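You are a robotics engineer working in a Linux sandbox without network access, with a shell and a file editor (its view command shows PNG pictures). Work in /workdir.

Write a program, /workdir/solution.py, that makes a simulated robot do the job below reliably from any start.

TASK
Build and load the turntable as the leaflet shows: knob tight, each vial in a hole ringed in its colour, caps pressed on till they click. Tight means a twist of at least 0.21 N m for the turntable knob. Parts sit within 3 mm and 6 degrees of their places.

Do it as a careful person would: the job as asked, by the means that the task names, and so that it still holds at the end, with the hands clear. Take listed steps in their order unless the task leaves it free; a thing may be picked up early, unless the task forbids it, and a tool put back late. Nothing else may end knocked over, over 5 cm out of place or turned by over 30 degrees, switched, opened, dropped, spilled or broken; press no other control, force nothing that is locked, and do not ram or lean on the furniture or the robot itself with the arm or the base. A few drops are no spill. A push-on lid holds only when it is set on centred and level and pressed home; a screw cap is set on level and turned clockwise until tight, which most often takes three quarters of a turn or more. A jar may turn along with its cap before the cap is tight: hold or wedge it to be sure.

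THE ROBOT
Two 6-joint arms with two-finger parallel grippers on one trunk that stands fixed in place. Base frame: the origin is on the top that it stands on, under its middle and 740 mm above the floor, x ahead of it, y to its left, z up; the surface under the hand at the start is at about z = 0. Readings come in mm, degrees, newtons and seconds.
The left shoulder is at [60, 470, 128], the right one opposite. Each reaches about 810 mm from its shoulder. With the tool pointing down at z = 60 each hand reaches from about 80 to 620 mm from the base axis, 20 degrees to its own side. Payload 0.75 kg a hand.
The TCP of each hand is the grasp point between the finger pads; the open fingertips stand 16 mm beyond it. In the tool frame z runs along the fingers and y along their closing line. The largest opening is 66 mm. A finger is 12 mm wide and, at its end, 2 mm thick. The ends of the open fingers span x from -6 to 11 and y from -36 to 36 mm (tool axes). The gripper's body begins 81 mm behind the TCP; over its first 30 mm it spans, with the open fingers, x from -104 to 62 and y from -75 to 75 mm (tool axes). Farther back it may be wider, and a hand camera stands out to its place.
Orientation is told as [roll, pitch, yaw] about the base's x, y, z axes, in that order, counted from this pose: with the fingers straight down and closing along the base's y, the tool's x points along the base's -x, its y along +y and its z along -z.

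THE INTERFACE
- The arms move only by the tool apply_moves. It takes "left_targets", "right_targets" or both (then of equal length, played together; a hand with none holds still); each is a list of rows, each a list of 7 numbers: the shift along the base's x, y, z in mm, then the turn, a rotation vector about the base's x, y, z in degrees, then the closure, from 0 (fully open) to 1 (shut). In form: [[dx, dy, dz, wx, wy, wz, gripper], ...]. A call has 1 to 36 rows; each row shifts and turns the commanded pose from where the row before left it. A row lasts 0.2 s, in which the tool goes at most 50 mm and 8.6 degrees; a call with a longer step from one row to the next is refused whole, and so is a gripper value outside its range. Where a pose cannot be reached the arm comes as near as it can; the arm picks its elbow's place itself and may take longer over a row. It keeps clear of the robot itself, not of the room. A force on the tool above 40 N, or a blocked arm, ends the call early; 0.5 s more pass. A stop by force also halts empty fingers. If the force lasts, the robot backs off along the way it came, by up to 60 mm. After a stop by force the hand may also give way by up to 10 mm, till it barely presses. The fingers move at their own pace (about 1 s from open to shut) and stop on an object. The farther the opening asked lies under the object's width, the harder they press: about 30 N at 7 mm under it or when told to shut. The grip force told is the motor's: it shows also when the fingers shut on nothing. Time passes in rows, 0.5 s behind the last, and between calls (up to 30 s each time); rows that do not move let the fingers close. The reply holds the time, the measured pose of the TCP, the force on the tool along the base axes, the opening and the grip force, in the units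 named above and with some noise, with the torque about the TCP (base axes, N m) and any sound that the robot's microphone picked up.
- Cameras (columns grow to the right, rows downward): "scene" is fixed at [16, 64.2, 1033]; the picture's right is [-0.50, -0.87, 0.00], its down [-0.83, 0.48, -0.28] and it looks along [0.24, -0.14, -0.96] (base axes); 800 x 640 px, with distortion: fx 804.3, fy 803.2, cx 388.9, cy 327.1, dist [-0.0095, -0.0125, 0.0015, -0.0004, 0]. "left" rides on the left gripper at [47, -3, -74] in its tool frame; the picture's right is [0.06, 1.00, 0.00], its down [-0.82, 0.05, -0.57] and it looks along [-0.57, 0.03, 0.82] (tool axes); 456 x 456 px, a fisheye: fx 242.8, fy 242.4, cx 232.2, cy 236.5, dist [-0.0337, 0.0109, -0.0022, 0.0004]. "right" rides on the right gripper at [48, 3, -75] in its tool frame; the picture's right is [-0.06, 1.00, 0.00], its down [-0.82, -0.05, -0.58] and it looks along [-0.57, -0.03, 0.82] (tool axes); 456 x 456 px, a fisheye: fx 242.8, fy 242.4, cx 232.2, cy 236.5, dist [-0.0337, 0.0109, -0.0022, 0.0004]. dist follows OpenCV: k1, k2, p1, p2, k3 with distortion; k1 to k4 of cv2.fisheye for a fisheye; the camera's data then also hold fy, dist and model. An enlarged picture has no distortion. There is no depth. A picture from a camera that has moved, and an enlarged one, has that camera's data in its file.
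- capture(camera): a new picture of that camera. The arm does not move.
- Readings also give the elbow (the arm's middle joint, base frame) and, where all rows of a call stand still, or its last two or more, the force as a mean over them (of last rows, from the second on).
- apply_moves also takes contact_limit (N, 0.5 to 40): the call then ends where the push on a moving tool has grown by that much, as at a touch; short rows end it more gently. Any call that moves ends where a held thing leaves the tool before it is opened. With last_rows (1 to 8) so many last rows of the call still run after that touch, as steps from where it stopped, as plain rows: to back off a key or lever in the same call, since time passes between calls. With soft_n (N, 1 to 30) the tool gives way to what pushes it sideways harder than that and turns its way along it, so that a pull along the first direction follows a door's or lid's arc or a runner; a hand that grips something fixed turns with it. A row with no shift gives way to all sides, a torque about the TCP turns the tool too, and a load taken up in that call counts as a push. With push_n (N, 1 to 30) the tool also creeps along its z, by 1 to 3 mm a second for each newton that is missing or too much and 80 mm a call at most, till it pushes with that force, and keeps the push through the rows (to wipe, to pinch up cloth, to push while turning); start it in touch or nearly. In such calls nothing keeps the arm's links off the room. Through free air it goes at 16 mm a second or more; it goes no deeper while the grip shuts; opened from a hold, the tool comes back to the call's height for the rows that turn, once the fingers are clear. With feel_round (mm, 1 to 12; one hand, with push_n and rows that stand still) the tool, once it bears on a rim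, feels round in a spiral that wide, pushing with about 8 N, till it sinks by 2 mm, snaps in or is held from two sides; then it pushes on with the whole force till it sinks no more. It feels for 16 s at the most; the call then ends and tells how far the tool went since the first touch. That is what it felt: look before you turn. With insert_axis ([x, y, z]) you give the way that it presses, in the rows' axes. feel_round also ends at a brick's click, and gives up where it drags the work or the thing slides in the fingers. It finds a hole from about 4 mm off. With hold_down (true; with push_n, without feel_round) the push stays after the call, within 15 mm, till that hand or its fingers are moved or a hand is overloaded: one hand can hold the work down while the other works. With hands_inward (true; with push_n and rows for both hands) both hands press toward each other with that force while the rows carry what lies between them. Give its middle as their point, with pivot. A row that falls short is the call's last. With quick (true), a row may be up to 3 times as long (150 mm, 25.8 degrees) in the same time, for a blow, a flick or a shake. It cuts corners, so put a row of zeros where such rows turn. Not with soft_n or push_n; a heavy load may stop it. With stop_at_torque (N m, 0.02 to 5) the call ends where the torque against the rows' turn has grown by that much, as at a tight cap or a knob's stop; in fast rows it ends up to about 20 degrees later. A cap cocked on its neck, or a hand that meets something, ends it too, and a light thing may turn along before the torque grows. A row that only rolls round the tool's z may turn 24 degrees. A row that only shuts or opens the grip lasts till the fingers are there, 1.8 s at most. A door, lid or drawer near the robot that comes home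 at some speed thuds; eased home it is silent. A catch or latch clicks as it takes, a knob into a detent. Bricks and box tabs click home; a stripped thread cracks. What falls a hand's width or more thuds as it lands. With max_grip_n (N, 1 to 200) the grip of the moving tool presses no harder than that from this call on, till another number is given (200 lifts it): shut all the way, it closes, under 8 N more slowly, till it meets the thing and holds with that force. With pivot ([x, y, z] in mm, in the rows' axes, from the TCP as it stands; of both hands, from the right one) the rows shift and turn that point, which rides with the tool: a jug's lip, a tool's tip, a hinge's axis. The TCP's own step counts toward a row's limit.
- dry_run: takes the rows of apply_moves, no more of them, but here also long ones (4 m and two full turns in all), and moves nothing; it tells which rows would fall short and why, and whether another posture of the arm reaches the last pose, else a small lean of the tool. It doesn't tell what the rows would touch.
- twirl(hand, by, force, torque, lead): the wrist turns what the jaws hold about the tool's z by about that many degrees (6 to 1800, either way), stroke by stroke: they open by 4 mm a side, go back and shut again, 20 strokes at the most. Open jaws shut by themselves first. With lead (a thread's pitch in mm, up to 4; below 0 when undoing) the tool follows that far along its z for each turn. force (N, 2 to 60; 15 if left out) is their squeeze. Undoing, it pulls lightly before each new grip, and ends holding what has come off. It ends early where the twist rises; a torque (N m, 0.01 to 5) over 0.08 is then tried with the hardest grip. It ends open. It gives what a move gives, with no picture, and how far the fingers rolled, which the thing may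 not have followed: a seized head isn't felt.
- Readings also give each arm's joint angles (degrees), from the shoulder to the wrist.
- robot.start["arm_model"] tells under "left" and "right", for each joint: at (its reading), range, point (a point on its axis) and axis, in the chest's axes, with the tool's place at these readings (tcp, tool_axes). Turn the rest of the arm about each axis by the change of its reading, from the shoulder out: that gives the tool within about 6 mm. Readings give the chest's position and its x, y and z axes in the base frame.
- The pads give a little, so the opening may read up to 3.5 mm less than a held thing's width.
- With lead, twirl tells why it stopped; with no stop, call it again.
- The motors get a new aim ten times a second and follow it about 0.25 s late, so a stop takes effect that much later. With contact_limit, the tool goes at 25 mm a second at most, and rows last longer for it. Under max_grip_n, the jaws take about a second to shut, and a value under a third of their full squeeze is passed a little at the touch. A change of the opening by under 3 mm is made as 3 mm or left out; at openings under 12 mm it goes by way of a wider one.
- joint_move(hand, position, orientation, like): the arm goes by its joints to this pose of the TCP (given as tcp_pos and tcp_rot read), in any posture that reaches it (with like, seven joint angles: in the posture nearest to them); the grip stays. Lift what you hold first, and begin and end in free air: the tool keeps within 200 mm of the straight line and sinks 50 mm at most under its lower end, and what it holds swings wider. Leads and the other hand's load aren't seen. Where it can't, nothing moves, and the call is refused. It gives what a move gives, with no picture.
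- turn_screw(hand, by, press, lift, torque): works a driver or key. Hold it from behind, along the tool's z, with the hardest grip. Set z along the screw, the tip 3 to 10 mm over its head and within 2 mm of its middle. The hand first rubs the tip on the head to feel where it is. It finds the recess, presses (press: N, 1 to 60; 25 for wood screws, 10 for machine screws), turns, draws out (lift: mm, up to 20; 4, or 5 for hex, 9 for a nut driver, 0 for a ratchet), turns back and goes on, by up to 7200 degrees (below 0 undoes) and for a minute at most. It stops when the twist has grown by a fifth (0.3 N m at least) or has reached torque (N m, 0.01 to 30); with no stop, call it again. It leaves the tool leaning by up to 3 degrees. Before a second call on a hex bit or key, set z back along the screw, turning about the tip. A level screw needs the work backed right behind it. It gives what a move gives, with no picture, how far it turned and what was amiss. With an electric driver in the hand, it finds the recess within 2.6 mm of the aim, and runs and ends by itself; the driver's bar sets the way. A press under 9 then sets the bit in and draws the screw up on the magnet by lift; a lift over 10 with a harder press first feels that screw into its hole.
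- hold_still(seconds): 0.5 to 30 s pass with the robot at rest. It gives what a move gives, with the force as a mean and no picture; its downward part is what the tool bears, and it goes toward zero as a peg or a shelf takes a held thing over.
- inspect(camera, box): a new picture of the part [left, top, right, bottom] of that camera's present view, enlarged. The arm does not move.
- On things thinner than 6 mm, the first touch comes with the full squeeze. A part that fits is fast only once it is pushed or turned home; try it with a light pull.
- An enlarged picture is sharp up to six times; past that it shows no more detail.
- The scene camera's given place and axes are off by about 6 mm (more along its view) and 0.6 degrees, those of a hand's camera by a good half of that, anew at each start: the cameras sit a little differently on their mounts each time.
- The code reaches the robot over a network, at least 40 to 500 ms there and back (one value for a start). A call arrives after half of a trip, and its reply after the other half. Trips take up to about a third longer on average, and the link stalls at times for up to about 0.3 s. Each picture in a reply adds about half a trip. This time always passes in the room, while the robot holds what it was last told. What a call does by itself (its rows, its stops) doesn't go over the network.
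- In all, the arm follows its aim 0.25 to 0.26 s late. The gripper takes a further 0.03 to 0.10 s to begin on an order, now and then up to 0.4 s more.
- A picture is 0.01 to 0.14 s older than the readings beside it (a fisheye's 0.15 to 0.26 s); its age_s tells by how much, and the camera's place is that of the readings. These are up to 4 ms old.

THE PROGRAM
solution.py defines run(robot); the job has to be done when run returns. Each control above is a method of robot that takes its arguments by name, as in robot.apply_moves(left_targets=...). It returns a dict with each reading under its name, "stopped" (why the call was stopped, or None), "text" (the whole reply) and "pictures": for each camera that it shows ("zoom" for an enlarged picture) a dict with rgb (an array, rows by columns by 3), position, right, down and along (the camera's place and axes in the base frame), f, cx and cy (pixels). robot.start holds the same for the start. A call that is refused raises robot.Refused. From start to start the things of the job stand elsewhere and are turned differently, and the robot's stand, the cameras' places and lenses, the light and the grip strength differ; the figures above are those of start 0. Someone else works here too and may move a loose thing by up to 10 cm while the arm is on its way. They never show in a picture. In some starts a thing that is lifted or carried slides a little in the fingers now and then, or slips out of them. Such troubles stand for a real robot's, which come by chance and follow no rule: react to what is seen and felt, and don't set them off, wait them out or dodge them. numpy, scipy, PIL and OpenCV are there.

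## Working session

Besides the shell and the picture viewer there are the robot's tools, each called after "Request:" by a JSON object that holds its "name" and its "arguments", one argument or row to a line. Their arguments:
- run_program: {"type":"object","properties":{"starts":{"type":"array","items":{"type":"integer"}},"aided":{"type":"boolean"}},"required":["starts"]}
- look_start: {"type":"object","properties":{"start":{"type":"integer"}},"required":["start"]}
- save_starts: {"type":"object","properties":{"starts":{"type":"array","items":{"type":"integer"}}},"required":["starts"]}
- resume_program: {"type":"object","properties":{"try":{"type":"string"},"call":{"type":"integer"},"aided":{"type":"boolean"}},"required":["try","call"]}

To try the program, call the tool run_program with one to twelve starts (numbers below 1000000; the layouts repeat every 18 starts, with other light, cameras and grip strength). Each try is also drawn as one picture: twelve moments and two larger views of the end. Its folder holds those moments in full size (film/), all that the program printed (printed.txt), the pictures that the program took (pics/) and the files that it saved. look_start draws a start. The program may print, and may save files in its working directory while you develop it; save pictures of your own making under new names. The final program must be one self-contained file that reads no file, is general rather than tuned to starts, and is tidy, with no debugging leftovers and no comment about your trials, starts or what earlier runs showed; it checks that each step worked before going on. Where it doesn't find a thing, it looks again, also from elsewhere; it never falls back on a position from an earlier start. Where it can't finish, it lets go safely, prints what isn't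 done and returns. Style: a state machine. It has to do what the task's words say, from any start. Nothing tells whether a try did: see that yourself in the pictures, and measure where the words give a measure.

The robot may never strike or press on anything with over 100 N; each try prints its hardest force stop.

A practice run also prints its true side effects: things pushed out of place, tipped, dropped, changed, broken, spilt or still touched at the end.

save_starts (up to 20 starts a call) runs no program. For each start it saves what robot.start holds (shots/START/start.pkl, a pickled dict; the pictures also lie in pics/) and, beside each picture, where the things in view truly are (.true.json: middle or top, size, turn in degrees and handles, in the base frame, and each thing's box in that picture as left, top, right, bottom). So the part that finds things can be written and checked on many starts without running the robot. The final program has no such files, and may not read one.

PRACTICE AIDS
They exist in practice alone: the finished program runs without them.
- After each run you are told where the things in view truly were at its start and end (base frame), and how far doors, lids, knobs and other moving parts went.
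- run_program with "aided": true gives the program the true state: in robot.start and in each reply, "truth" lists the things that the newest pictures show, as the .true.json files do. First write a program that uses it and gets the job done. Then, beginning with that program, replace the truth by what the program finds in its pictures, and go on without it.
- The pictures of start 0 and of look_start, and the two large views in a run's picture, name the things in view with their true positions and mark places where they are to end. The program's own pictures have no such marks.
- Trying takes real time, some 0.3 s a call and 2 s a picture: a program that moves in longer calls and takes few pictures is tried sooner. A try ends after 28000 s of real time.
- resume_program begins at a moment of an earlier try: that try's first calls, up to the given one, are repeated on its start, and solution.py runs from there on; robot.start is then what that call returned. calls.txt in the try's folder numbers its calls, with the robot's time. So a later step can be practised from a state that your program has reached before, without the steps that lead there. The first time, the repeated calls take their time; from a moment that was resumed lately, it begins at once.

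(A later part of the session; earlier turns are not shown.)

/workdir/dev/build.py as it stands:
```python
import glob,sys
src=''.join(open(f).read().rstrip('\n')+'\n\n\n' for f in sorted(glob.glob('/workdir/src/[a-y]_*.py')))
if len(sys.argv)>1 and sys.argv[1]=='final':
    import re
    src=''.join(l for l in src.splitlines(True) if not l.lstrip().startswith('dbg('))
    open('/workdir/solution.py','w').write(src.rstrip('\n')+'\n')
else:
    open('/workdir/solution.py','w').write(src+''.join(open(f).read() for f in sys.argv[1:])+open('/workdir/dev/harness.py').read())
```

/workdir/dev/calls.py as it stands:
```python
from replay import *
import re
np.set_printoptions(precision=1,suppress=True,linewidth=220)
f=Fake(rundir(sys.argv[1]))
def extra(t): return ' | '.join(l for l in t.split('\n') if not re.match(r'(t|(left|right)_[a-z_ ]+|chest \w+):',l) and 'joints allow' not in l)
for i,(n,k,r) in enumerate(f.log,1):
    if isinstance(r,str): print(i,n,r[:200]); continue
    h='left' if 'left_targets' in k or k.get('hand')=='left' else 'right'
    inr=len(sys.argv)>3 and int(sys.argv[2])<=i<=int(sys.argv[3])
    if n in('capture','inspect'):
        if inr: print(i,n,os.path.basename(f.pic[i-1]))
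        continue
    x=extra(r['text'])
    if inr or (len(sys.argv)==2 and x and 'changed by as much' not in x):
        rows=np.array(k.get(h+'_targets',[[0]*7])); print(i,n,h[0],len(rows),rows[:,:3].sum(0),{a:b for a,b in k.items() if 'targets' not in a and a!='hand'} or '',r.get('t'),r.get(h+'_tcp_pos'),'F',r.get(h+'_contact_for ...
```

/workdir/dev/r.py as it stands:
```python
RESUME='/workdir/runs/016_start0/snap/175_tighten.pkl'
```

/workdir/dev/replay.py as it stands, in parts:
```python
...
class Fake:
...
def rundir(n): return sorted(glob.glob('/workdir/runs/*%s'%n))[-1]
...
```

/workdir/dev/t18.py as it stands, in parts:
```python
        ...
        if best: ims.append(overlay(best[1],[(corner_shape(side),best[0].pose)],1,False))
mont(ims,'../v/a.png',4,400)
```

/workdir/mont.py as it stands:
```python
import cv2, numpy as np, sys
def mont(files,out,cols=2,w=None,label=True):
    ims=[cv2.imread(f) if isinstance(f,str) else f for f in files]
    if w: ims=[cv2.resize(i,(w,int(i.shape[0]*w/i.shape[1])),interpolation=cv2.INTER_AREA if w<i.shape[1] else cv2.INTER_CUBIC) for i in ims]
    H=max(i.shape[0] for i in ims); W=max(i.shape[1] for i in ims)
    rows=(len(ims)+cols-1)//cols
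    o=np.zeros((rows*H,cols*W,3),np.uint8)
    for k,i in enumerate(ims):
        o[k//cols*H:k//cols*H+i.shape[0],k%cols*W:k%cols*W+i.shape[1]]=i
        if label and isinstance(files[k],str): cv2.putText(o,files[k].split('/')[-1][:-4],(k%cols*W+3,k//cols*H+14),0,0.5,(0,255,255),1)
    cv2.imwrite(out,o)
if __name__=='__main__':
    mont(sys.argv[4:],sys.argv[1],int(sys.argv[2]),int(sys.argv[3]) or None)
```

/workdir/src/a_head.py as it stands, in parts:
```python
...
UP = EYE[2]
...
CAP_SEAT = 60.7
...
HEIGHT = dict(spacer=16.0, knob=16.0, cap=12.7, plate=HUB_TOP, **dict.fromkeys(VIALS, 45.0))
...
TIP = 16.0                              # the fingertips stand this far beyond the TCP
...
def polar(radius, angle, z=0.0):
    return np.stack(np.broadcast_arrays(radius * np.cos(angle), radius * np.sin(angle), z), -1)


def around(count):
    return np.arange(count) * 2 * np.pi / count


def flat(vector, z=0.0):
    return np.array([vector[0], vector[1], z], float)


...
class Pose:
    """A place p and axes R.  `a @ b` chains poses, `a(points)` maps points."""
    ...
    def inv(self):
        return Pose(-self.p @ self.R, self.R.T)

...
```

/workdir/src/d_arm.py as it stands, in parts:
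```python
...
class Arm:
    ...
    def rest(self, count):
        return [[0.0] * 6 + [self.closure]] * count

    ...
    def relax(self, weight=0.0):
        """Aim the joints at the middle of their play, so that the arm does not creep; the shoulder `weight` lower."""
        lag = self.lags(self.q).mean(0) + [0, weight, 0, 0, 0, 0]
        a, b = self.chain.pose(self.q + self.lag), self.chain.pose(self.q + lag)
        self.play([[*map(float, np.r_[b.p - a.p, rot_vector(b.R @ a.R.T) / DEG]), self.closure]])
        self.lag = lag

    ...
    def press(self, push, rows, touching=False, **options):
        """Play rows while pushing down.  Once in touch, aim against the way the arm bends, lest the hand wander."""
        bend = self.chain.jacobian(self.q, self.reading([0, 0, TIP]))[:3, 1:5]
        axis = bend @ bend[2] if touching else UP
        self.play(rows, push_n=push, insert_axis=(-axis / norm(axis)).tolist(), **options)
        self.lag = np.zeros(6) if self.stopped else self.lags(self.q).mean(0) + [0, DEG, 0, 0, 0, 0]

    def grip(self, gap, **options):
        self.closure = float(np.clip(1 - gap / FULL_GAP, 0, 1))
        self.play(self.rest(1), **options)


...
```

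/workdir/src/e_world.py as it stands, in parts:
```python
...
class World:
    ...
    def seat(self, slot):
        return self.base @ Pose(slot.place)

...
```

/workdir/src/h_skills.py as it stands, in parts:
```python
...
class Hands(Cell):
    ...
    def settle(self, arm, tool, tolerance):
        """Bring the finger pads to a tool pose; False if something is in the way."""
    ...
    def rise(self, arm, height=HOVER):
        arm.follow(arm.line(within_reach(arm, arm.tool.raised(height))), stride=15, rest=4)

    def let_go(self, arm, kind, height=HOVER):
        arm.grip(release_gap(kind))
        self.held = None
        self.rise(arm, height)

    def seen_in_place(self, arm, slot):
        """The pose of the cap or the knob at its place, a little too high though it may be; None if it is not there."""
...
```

```bash
cd /workdir; for r in 022_start12 022_start5 022_start3 022_start14; do echo "--- $r"; awk '/== cap/{f=1} f{print} /TROUBLE.*(click|not on its)/{exit}' runs/$r/dbg.txt | grep -E "==|bear|press |in place|TROUBLE" | cut -c1-80 | head -n -19; done | grep -v "^\[[0-9]*\] ==" | head -64
```

```text
--- 022_start12
[448] bear 4 [ 6.2  1.6 -1.0]  [-1.4 -2.2  5.1] 
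[452] in place [-0.3 -0.2 -0.7] 1.0 40
[458] press 4 [ 5.5 -0.4 -0.7] [1.2 0.6 9.3]  
[459] press 18 [ 5.4 -0.4 -2.2] [ 1.3  4.7 17.7] snap 
--- 022_start5
--- 022_start3
[426] bear 4 [-0.6 -0.1 -0.2]  [-1.6  1.3  1.9] 
[430] in place [-0.4 -0.6  0.1] 1.0 40
[434] press 4 [-1.5  1.4 -1.4] [ 0.6 -3.7  4.6]  
[435] press 18 [-0.9  0.3 -2.6] [ 0.0 -1.8 18.2] snap 
[440] in place [-0.0 -0.3 -0.6] 1.0 40
[442] TROUBLE the cap is not where it was  
[461] bear 4 [ 0.4 -0.8  0.4]  [-1.0  1.3  2.7] 
[465] in place [-0.1 -1.2  0.3] 1.0 40
[468] press 4 [-1.1  3.3 -1.3] [ 0.4 -2.0  9.8]  
[469] press 18 [-1.4  3.3 -2.5] [ 0.8 -1.5 18.0] snap 
[474] in place [-0.1 -0.1 -0.4] 1.0 40
[492] bear 4 [-0.2  0.7 -0.5]  [ 0.2 -0.3  2.7] 
[496] in place [ 0.2  1.1 -0.6] 1.0 40
[499] press 4 [-0.7  0.5 -1.7] [-1.1 -1.1  8.7]  
[500] press 18 [-0.3  0.7 -3.4] [ 1.1  0.4 20.4] snap 
[505] in place [-0.1  0.3 -1.8] 1.0 40
[528] bear 4 [ 1.1  0.1 -0.6]  [-3.0 -5.2 -0.3] 
[532] in place [ 0.9 -0.0 -0.8] 1.0 40
[537] press 4 [ 0.4  0.9 -1.5] [3.7 5.1 4.4]  
[538] press 18 [ 1.1  2.0 -3.4] [ 2.8  3.4 18.1] snap 
--- 022_start14
[455] bear 4 [ 0.8 -1.1 -0.0]  [ 0.2 -0.4  3.9] 
[459] in place [ 0.8 -0.4  0.5] 1.0 40
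[462] press 4 [ 0.6 -1.5  1.2] [-0.1 -1.7  6.3]  
[463] press 18 [ 0.9 -1.5  0.0] [ 0.0  2.0 19.2] snap 
[468] in place [ 0.8 -0.4 -1.0] 1.0 40
[488] bear 4 [-0.8  0.9 -0.3]  [0.8 0.4 5.8] 
[492] in place [-0.4  1.1  0.1] 1.0 40
[495] press 4 [-0.6 -0.4  1.2] [0.3 1.2 8.0]  
[496] press 18 [-0.2  0.2 -0.3] [ 1.4  2.4 19.8] snap 
[501] in place [-0.1  0.3 -1.2] 1.0 40
[526] bear 4 [ 0.1 -3.0 -0.1]  [-0.1 -0.8  5.2] 
[530] in place [ 0.2 -0.6 -0.1] 1.0 40
[534] press 4 [-0.6 -0.5  1.2] [-0.4 -0.8  7.6]  
[535] press 18 [-0.3 -0.3 -0.2] [-0.3 -2.0 21.4] snap 
```

```bash
cd /workdir/dev; cat > pics.py <<'E'
# pics.py cols width RUN:call,call ... -> v/a.png
from replay import *
ims=[]
for a in sys.argv[3:]:
    r,c=a.split(':'); f=Fake(rundir(r))
    for n in map(int,c.split(',')):
        i=max(k for k in f.pic if k<n); im=cv2.imread(f.pic[i]); im=np.clip(im*(150/np.percentile(im,80)),0,255).astype(np.uint8); cv2.putText(im,'%s %d'%(r,i+1),(4,20),0,.7,(0,255,255),2); ims.append(im)
mont(ims,'../v/a.png',int(sys.argv[1]),int(sys.argv[2]))
E
python3 pics.py 4 400 022_start12:452,464,492,517 022_start3:569,595 022_start14:459,562
```

```text
(no output)
```

View /workdir/v/a.png

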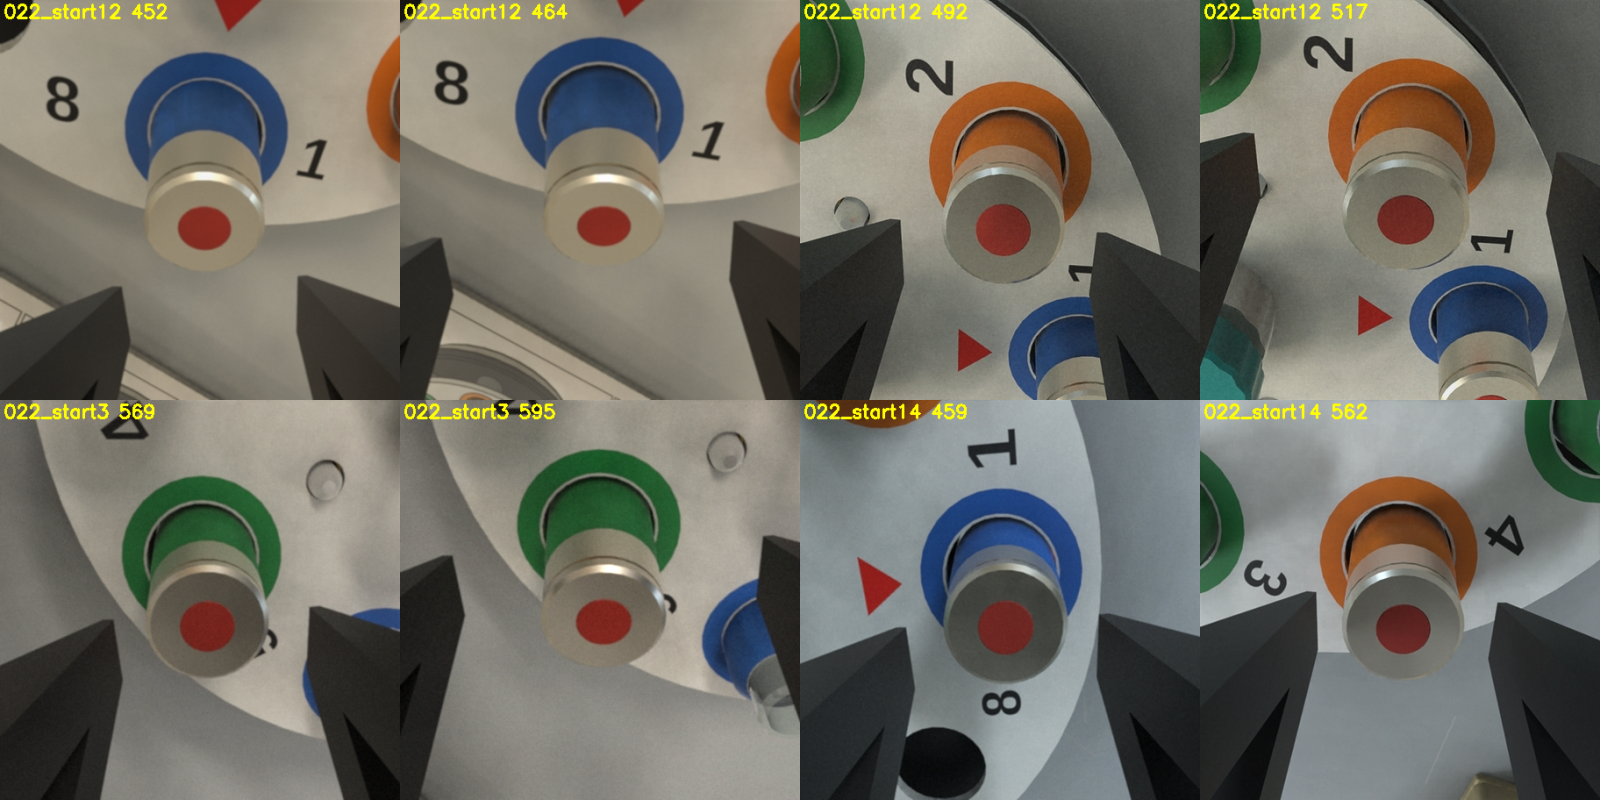

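```bash
cd /workdir; ls runs/022_start12/snap | grep -E "^(488|492)"; ls runs/022_start3/snap | grep ^565; ls runs/022_start14/snap | grep ^558
cat > dev/res.sh <<'E'
#!/bin/bash
# res.sh RUN CALL [extra.py]
cd /workdir; echo "RESUME='$(ls /workdir/runs/$1/snap/$2_*.pkl | tail -1)'" > dev/r.py; cat dev/r.py; python3 dev/build.py dev/r.py $3
E
chmod +x dev/res.sh
cat > dev/e20.py <<'E'
def resumed(job,name):
    slot, arm, w = job.slot, job.plan.arm, job.world
    job.let_go(arm,'cap',22)
    def top(fn):
        cap=job.seen_in_place(arm,slot); axes=arm.tool.R
        lowest=[2.75-5*np.clip(axes[2,0]/.15,-1,1),0,TIP]
        tool=Pose(flat(cap.p,CAP_SEAT+HEIGHT['cap']+6)-axes@lowest,axes)
        arm.grip(0); job.settle(arm,tool,1.3); arm.press(4,arm.rest(7))
        def p(push,rows,**k):
            arm.press(push,rows,**k); print('  ',push,w.seat(slot).inv(arm.tool(lowest))-UP*HEIGHT['cap'],arm.force,arm.heard,arm.stopped); return arm.clicked
        r=fn(p); arm.relax(); job.rise(arm,25); arm.grip(44); print('cap',w.seat(slot).inv(cap.p)); return r
    if top(lambda p:p(22,arm.rest(10),touching=True)): return print('plain ok')
    def circ(p):
        p(20,arm.rest(8),touching=True)
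        for r in (3,5):
            pts=np.vstack([[0,0,0],polar(r,around(8)),[r,0,0],[0,0,0]])
            if p(20,[[*map(float,d),0,0,0,1.0] for d in np.repeat(np.diff(pts,axis=0)/2,2,0)],touching=True): return True
    if top(circ): return print('circle ok')
    if top(lambda p:p(22,arm.rest(8),feel_round=2)): return print('feel ok')
    cap=job.seen_in_place(arm,slot); axes=arm.tool.R
    job.settle(arm,Pose(cap([0,0,9])-axes@[2.5,0,10],axes),1.0); arm.grip(0)
    for push in (4,18,22):
        arm.press(push,arm.rest(8),touching=push>4); print('hold',push,w.seat(slot).inv(arm.tool([2.5,0,10])),arm.force,arm.heard)
        if arm.clicked: break
E
dev/res.sh 022_start12 488 dev/e20.py
```

```text
488_press_cap.pkl
565_press_cap.pkl
558_press_cap.pkl
RESUME='/workdir/runs/022_start12/snap/488_press_cap.pkl'
```

Request:
{"name": "resume_program", "arguments": {
  "try": "022_start12",
  "call": 488
}}

```text
start 12: the program ran to its end; ended at 1043 s after 43 calls; force stops 0; side effects: tt cap3 is still touched; picture: runs/023_start12/film.png
truly, at the start (base frame, mm): turntable base middle [355.0, 5.0, 35.0], turned 124.0 degrees; brass spacer middle [209.0, 82.0, 8.0], turned -38.0 degrees; brass spacer middle [321.0, -244.0, 8.0], turned -63.0 degrees; brass spacer middle [76.0, 218.0, 8.0], turned 166.0 degrees; hole plate middle [380.0, 230.0, 9.0], turned 172.0 degrees; blue banded vial middle [305.0, -307.0, 23.0], turned 32.0 degrees; orange banded vial middle [307.0, -381.0, 23.0], turned 6.0 degrees; green banded vial middle [260.0, -225.0, 23.0], turned -74.0 degrees; orange banded vial middle [366.0, -436.0, 23.0], turned 30.0 degrees; green banded vial middle [417.0, -358.0, 23.0], turned 62.0 degrees; blue banded vial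 middle [145.0, -137.0, 23.0], turned 170.0 degrees; turntable knob middle [193.0, 184.0, 8.0], turned 133.0 degrees; snap cap middle [543.0, -294.0, 6.0], turned -149.0 degrees; snap cap middle [428.0, -143.0, 6.0], turned -58.0 degrees; snap cap middle [159.0, -256.0, 6.0], turned -148.0 degrees; snap cap middle [170.0, -25.0, 6.0], turned 99.0 degrees
truly, at the end (base frame, mm): turntable base middle [355.0, 6.0, 35.0], turned 124.0 degrees; brass spacer middle [347.0, 39.0, 32.0], turned -49.0 degrees; hole plate middle [355.0, 6.0, 49.0], turned 123.0 degrees; blue banded vial middle [342.0, -54.0, 47.0], turned 50.0 degrees; orange banded vial middle [368.0, 66.0, 46.0], turned 39.0 degrees; green banded vial middle [321.0, 59.0, 47.0], turned -10.0 degrees; orange banded vial middle [294.0, 20.0, 47.0], turned 93.0 degrees; green banded vial middle [302.0, -28.0, 47.0], turned 20.0 degrees; blue banded vial middle [407.0, 41.0, 47.0], turned 148.0 degrees; turntable knob middle [355.0, 6.0, 66.0], turned 117.0 degrees; snap cap middle [543.0, -294.0, 6.0], turned -149.0 degrees; snap cap middle [407.0, 41.0, 67.0], turned -82.0 degrees; snap cap middle [159.0, -256.0, 6.0], turned -148.0 degrees; snap cap middle [367.0, 66.0, 67.0], turned 103.0 degrees; snap cap middle [110.0, -263.0, 6.0], turned -76.0 degrees; snap cap middle [220.0, -415.0, 6.0], turned 89.0 degrees
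   22 [-0.2 -2.1 -0.4] [ 0.8 -1.5 24.0]  
cap [-0.2 -1.0  0.3]
   20 [ 0.2 -0.0 -0.3] [-0.1 -0.7 19.5]  
   20 [ 0.3 -0.1 -0.3] [-0.3 -0.2 24.6]  
   20 [ 0.4 -0.5 -0.2] [-0.3  0.8 26.5]  
cap [-0.2 -0.8  0.4]
   22 [ 0.7 -2.1  0.3] [-0.6  0.9  6.6]  
cap [-0.0 -1.2  0.5]
hold 4 [-0.1 -1.9  6.7] [-1.8  1.7  5.8] 
hold 18 [-0.4 -2.0  5.8] [ 1.6 -2.7 17.4] 
hold 22 [-0.4 -1.8  3.1] [ 1.3 -2.3 21.4] 
calls 43 real 48
```

```bash
cd /workdir; for r in 022_start12 022_start5 022_start3 022_start14; do echo "--- $r"; awk '/== cap/{f=1} f{print} /TROUBLE.*(click|not on its)/{exit}' runs/$r/dbg.txt | awk '/align/{a=$0; next} /entry/{print a} {print}' | grep -E "==|hold|align|entry|press 18" | cut -d' ' -f2- | cut -c1-62 | awk '/^==/{printf "\n"} {printf "%s | ", $0}' | sed 's/  */ /g; s/== cap in hole//; s/press 18[^s|]*/P /g'; echo; done | cut -c1-260; python3 dev/calls.py 022_start12 486 489 2>/dev/null | cut -c1-300
```

```text
--- 022_start12

 1 right 19.0 1.3 [ 429.7 -144.1 -0.0] | hold [ 0.6 -0.3 0.5] [ 0.1 -0.5 -0.0] 1.0 40 | align [-1.5 -2.8] 0.63 12.72 | entry [2.7 1.2 5.0] [-3.0 -4.8 -0.7] | P snap | 
 2 left 0.0 0.0 [172.6 -23.7 -0.0] | hold [0.0 0.1 0.6] [-0.2 0.2 -0.0] 1.0 40 | align [0.1 0.8] 0.43 6.46 | entry [-0.5 -0.5 6.1] [-0.8 1.0 -0.2] | P | P | P | 
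--- 022_start5

 1 right 19.0 1.84 [462.4 -27.6 0.0] | hold [ 0.3 -0.2 0.4] [ 0.2 -0.4 0.0] 1.0 40 | align [-0.1 0.1] 0.45 3.73 | entry [-1.0 -0.7 5.3] [-0.2 -0.8 0.9] | P | 
--- 022_start3

 1 left 0.0 0.0 [112.7 -28.5 0.0] | hold [-0.6 0.3 1.6] [-0.2 -0.7 -0.0] 1.0 40 | align [-0.4 0.2] 0.19 4.79 | entry [-0.3 -0.9 3.1] [-1.0 2.8 0.8] | P snap | 
 2 left 10.0 0.26 [415.5 10.5 -0.0] | 
 2 left 10.0 0.25 [421.7 112.9 -0.0] | hold [0.2 0.3 0.1] [-0.1 -0.5 0.0] 1.0 40 | align [-0.1 0.5] 0.44 -0.01 | entry [ 0.5 -1.6 2.5] [-1.5 2.6 -0.3] | P snap | 
 3 right 0.0 0.02 [ 46.2 -104.1 -0.0] | hold [0.2 0.4 0.8] [-0.1 -0.4 -0.0] 0.98 40 | align [-0.2 0.5] 0.5 3.8 | entry [0.2 1.0 5.2] [ 0.0 -1.1 0.4] | P snap | 
 4 right 19.0 1.72 [ 538.1 -186.5 0.0] | hold [-0.1 0.4 -0.3] [-0.2 -0.1 0.0] 1.0 40 | align [ 0.6 -0.4] 0.53 1.69 | entry [1.2 0.3 5.5] [-1.9 -4.4 -0.6] | P snap | 
 5 right 0.0 0.08 [ 306.6 -323.4 -0.0] | hold [-0.3 0.4 0.1] [-0.1 0.3 -0.0] 1.0 40 | align [ 0.4 -0.3] 0.34 2.32 | entry [ 0.5 -0.9 7.2] [-2.6 -2.6 0.4] | P | P | P | 
--- 022_start14

 1 right 0.0 0.02 [ 224.5 -128.4 -0.0] | hold [ 0.3 0.9 -0.4] [-0.6 -1.6 0.0] 1.0 40 | align [-0.1 0.4] 0.96 2.79 | entry [0.8 1.0 6.2] [-1.6 -2.7 0.6] | P snap | 
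 2 right 0.0 0.12 [ 259.5 -188.5 -0.0] | hold [-0.2 0.8 -0.6] [-0.3 -0.7 0.0] 1.0 40 | align [0.2 0.4] 0.54 2.44 | entry [-0.6 1.3 7.6] [-0.5 -2.2 0.5] | P snap | 
 3 right 19.0 1.83 [ 281.3 -285.5 -0.0] | hold [-0.2 0.8 -0.5] [-0.2 0.0 -0.0] 1.0 40 | align [ 0.5 -0.5] 0.78 2.1 | entry [ 0.4 -1.1 7.0] [ 0.6 -0.5 0.1] | P snap | 
 4 left 0.0 0.0 [425.3 69.3 -0.0] | hold [-0.3 0.1 0.2] [-0.0 -0.1 -0.0] 1.0 40 | align [-0.2 -0.4] 0.61 2.41 | entry [-0.2 -0.6 5.6] [ 1.0 -1.6 1.2] | P | P | P | 
486 apply_moves l 6 [ -3.4   2.2 -21.5]  947.9 [368.6, 60.7, 95.8] F [-0.8, 1.0, 0.7] 19.3 
487 apply_moves l 7 [-0.3  0.4 -9.6] {'contact_limit': 14.0} 950.0 [368.3, 61.1, 87.1] F [-0.8, 1.0, -0.2] 19.3 
488 apply_moves l 11 [0. 0. 0.] {'push_n': 4, 'insert_axis': [-0.0, -0.0, -1.0]} 952.8 [369.3, 60.4, 80.8] F [-0.9, 2.0, 3.6] 19.3 
489 apply_moves l 1 [0. 0. 0.]  953.8 [368.4, 61.4, 80.1] F [-2.2, 2.5, -0.1] 28.3 heard: snap
```

```bash
cd /workdir/dev; for r in 022_start12 022_start3 022_start14 022_start5; do echo $r; python3 calls.py $r | grep heard | head -9 | cut -c1-200; done; python3 calls.py 021_start1 556 563 | cut -c1-250
```

```text
022_start12
459 apply_moves r 10 [0. 0. 0.] {'push_n': 18, 'insert_axis': [-0.13156780230531884, -0.19218105507891983, -0.972500054223804]} 901.7 [412.6, 42.6, 90.0] F [1.3, 4.7, 17.7] 0.0 heard: snap
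489 apply_moves l 1 [0. 0. 0.]  953.8 [368.4, 61.4, 80.1] F [-2.2, 2.5, -0.1] 28.3 heard: snap
1102 apply_moves l 1 [0. 0. 0.]  2465.7 [320.6, 55.1, 79.4] F [-0.6, 3.9, -0.7] 28.3 heard: snap
1690 apply_moves r 1 [0. 0. 0.]  3721.7 [296.6, 20.4, 78.1] F [-0.4, 0.2, 1.9] 28.0 heard: snap
022_start3
435 apply_moves l 10 [0. 0. 0.] {'push_n': 18, 'insert_axis': [-0.08314701855501654, 0.25865497493111045, -0.9623846306175086]} 1003.8 [219.2, -29.8, 91.9] F [0.0, -1.8, 18.2] 0.0 heard: snap
469 apply_moves l 10 [0. 0. 0.] {'push_n': 18, 'insert_axis': [-0.0776447070010618, 0.23754145666599585, -0.9682692579234952]} 1066.5 [239.0, -78.5, 93.3] F [0.8, -1.5, 18.0] 0.0 heard: snap
500 apply_moves r 10 [0. 0. 0.] {'push_n': 18, 'insert_axis': [-0.1851536670845996, -0.3264903740350774, -0.9268884265258471]} 1126.7 [280.7, -81.0, 89.3] F [1.1, 0.4, 20.4] 0.0 heard: snap
538 apply_moves r 10 [0. 0. 0.] {'push_n': 18, 'insert_axis': [-0.12427301313465752, -0.190408135746488, -0.9738074553257335]} 1205.5 [323.4, -63.2, 87.7] F [2.8, 3.4, 18.1] 0.0 heard: snap
566 apply_moves r 1 [0. 0. 0.]  1257.1 [341.6, -15.7, 81.0] F [0.4, -0.1, 0.4] 27.9 heard: snap
022_start14
463 apply_moves r 10 [0. 0. 0.] {'push_n': 18, 'insert_axis': [-0.05854517145426532, -0.299342019007262, -0.9523480553642384]} 1010.4 [154.9, 14.0, 91.7] F [0.0, 2.0, 19.2] 0.0 heard: snap
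496 apply_moves r 10 [0. 0. 0.] {'push_n': 18, 'insert_axis': [-0.08627650930686849, -0.3534091276556629, -0.9314818046701102]} 1069.0 [164.9, -33.1, 91.5] F [1.4, 2.4, 19.8] 0.0 heard: snap
535 apply_moves r 10 [0. 0. 0.] {'push_n': 18, 'insert_axis': [-0.1435638101454755, -0.4059031020525426, -0.9025697226035433]} 1137.9 [207.8, -60.1, 93.5] F [-0.3, -2.0, 21.4] 0.0 heard: snap
559 apply_moves l 1 [0. 0. 0.]  1182.8 [255.1, -58.8, 75.8] F [0.2, 1.7, -0.7] 28.1 heard: snap
022_start5
451 apply_moves r 1 [0. 0. 0.]  970.5 [348.4, -124.3, 80.4] F [-0.2, 0.2, -0.6] 28.3 heard: snap
556 apply_moves r 6 [ -1.6   0.6 -19.9]  1255.1 [396.3, 6.9, 90.3] F [-1.7, -4.6, 0.3] 19.2 
557 apply_moves r 6 [ 1.5 -0.8  0.1]  1257.1 [396.4, 6.9, 90.0] F [0.4, -0.4, 0.2] 19.2 
558 apply_moves r 5 [-0.1 -0.2 -4.1] {'contact_limit': 14.0} 1259.0 [397.2, 6.8, 89.2] F [-1.1, -1.3, 0.3] 19.2 
559 apply_moves r 11 [0. 0. 0.] {'push_n': 4, 'insert_axis': [0, 0, -1]} 1262.1 [396.5, 6.4, 82.9] F [-2.4, -2.0, 1.8] 19.2 
560 apply_moves r 10 [0. 0. 0.] {'push_n': 12, 'insert_axis': [0, 0, -1]} 1265.0 [397.8, 8.4, 82.1] F [-0.7, 1.1, 13.0] 19.2 
561 apply_moves r 10 [0. 0. 0.] {'push_n': 17, 'insert_axis': [0, 0, -1]} 1267.9 [398.7, 9.5, 80.2] F [-0.2, -0.5, 15.7] 19.2 
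562 apply_moves r 10 [0. 0. 0.] {'push_n': 22, 'insert_axis': [0, 0, -1]} 1270.8 [401.0, 13.5, 67.5] F [5.4, 7.4, 13.0] 15.0 
563 apply_moves r 1 [0. 0. 0.]  1272.9 [401.5, 13.8, 67.6] F [2.2, 1.7, 0.9] 26.9 right hand out of reach, approached as far as the arm can: row 1 (row 1: the arm can't take that pose from this posture; short by 0.0 mm and 4.0 degrees)
```

```bash
cd /workdir; ls; ls src dev runs | head -100; wc -l src/*
```

```text
dev
mont.py
pics
runs
shots
solution.py
src
start0
v
dev:
build.py
cal14.pkl
calls.py
collect.py
core0.py
e1.py
e2.py
e20.py
e3.py
e4.py
e5.py
e6.py
e7.py
e8.py
e9.py
ed.py
fits.py
harness.py
lib.py
m1.py
m2.py
m3.py
m4.py
mount008.pkl
obs008.pkl
pics.py
r.py
replay.py
res.sh
sh.py
t1.py
t10.py
t11.py
t12.py
t13.py
t14.py
t15.py
t16.py
t17.py
t18.py
t19.py
t2.py
t3.py
t4.py
t5.py
t6.py
t7.py
t8.py
t9.py
vis0.py
x1.py
x2.py

runs:
002_start9
003_start9
004_start10
005_start14
006_start10
007_start10
008_start0
008_start10
008_start13
008_start17
008_start2
008_start6
009_start14
009_start4
009_start9
010_start14
010_start3
011_start3
012_start0
012_start3
013_start0
013_start3
014_start0
014_start3
015_start0
015_start3
016_start0
016_start3
017_start0
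018_start0
019_start0
020_start0
021_start1
021_start12
021_start5
021_start7
022_start12
022_start14
022_start3
022_start5
023_start12

src:
a_head.py
b_vision.py
  129 src/a_head.py
  463 src/b_vision.py
   60 src/c_chain.py
  227 src/d_arm.py
  180 src/e_world.py
  114 src/f_plan.py
  141 src/g_survey.py
  287 src/h_skills.py
  255 src/i_job.py
 1856 total
```

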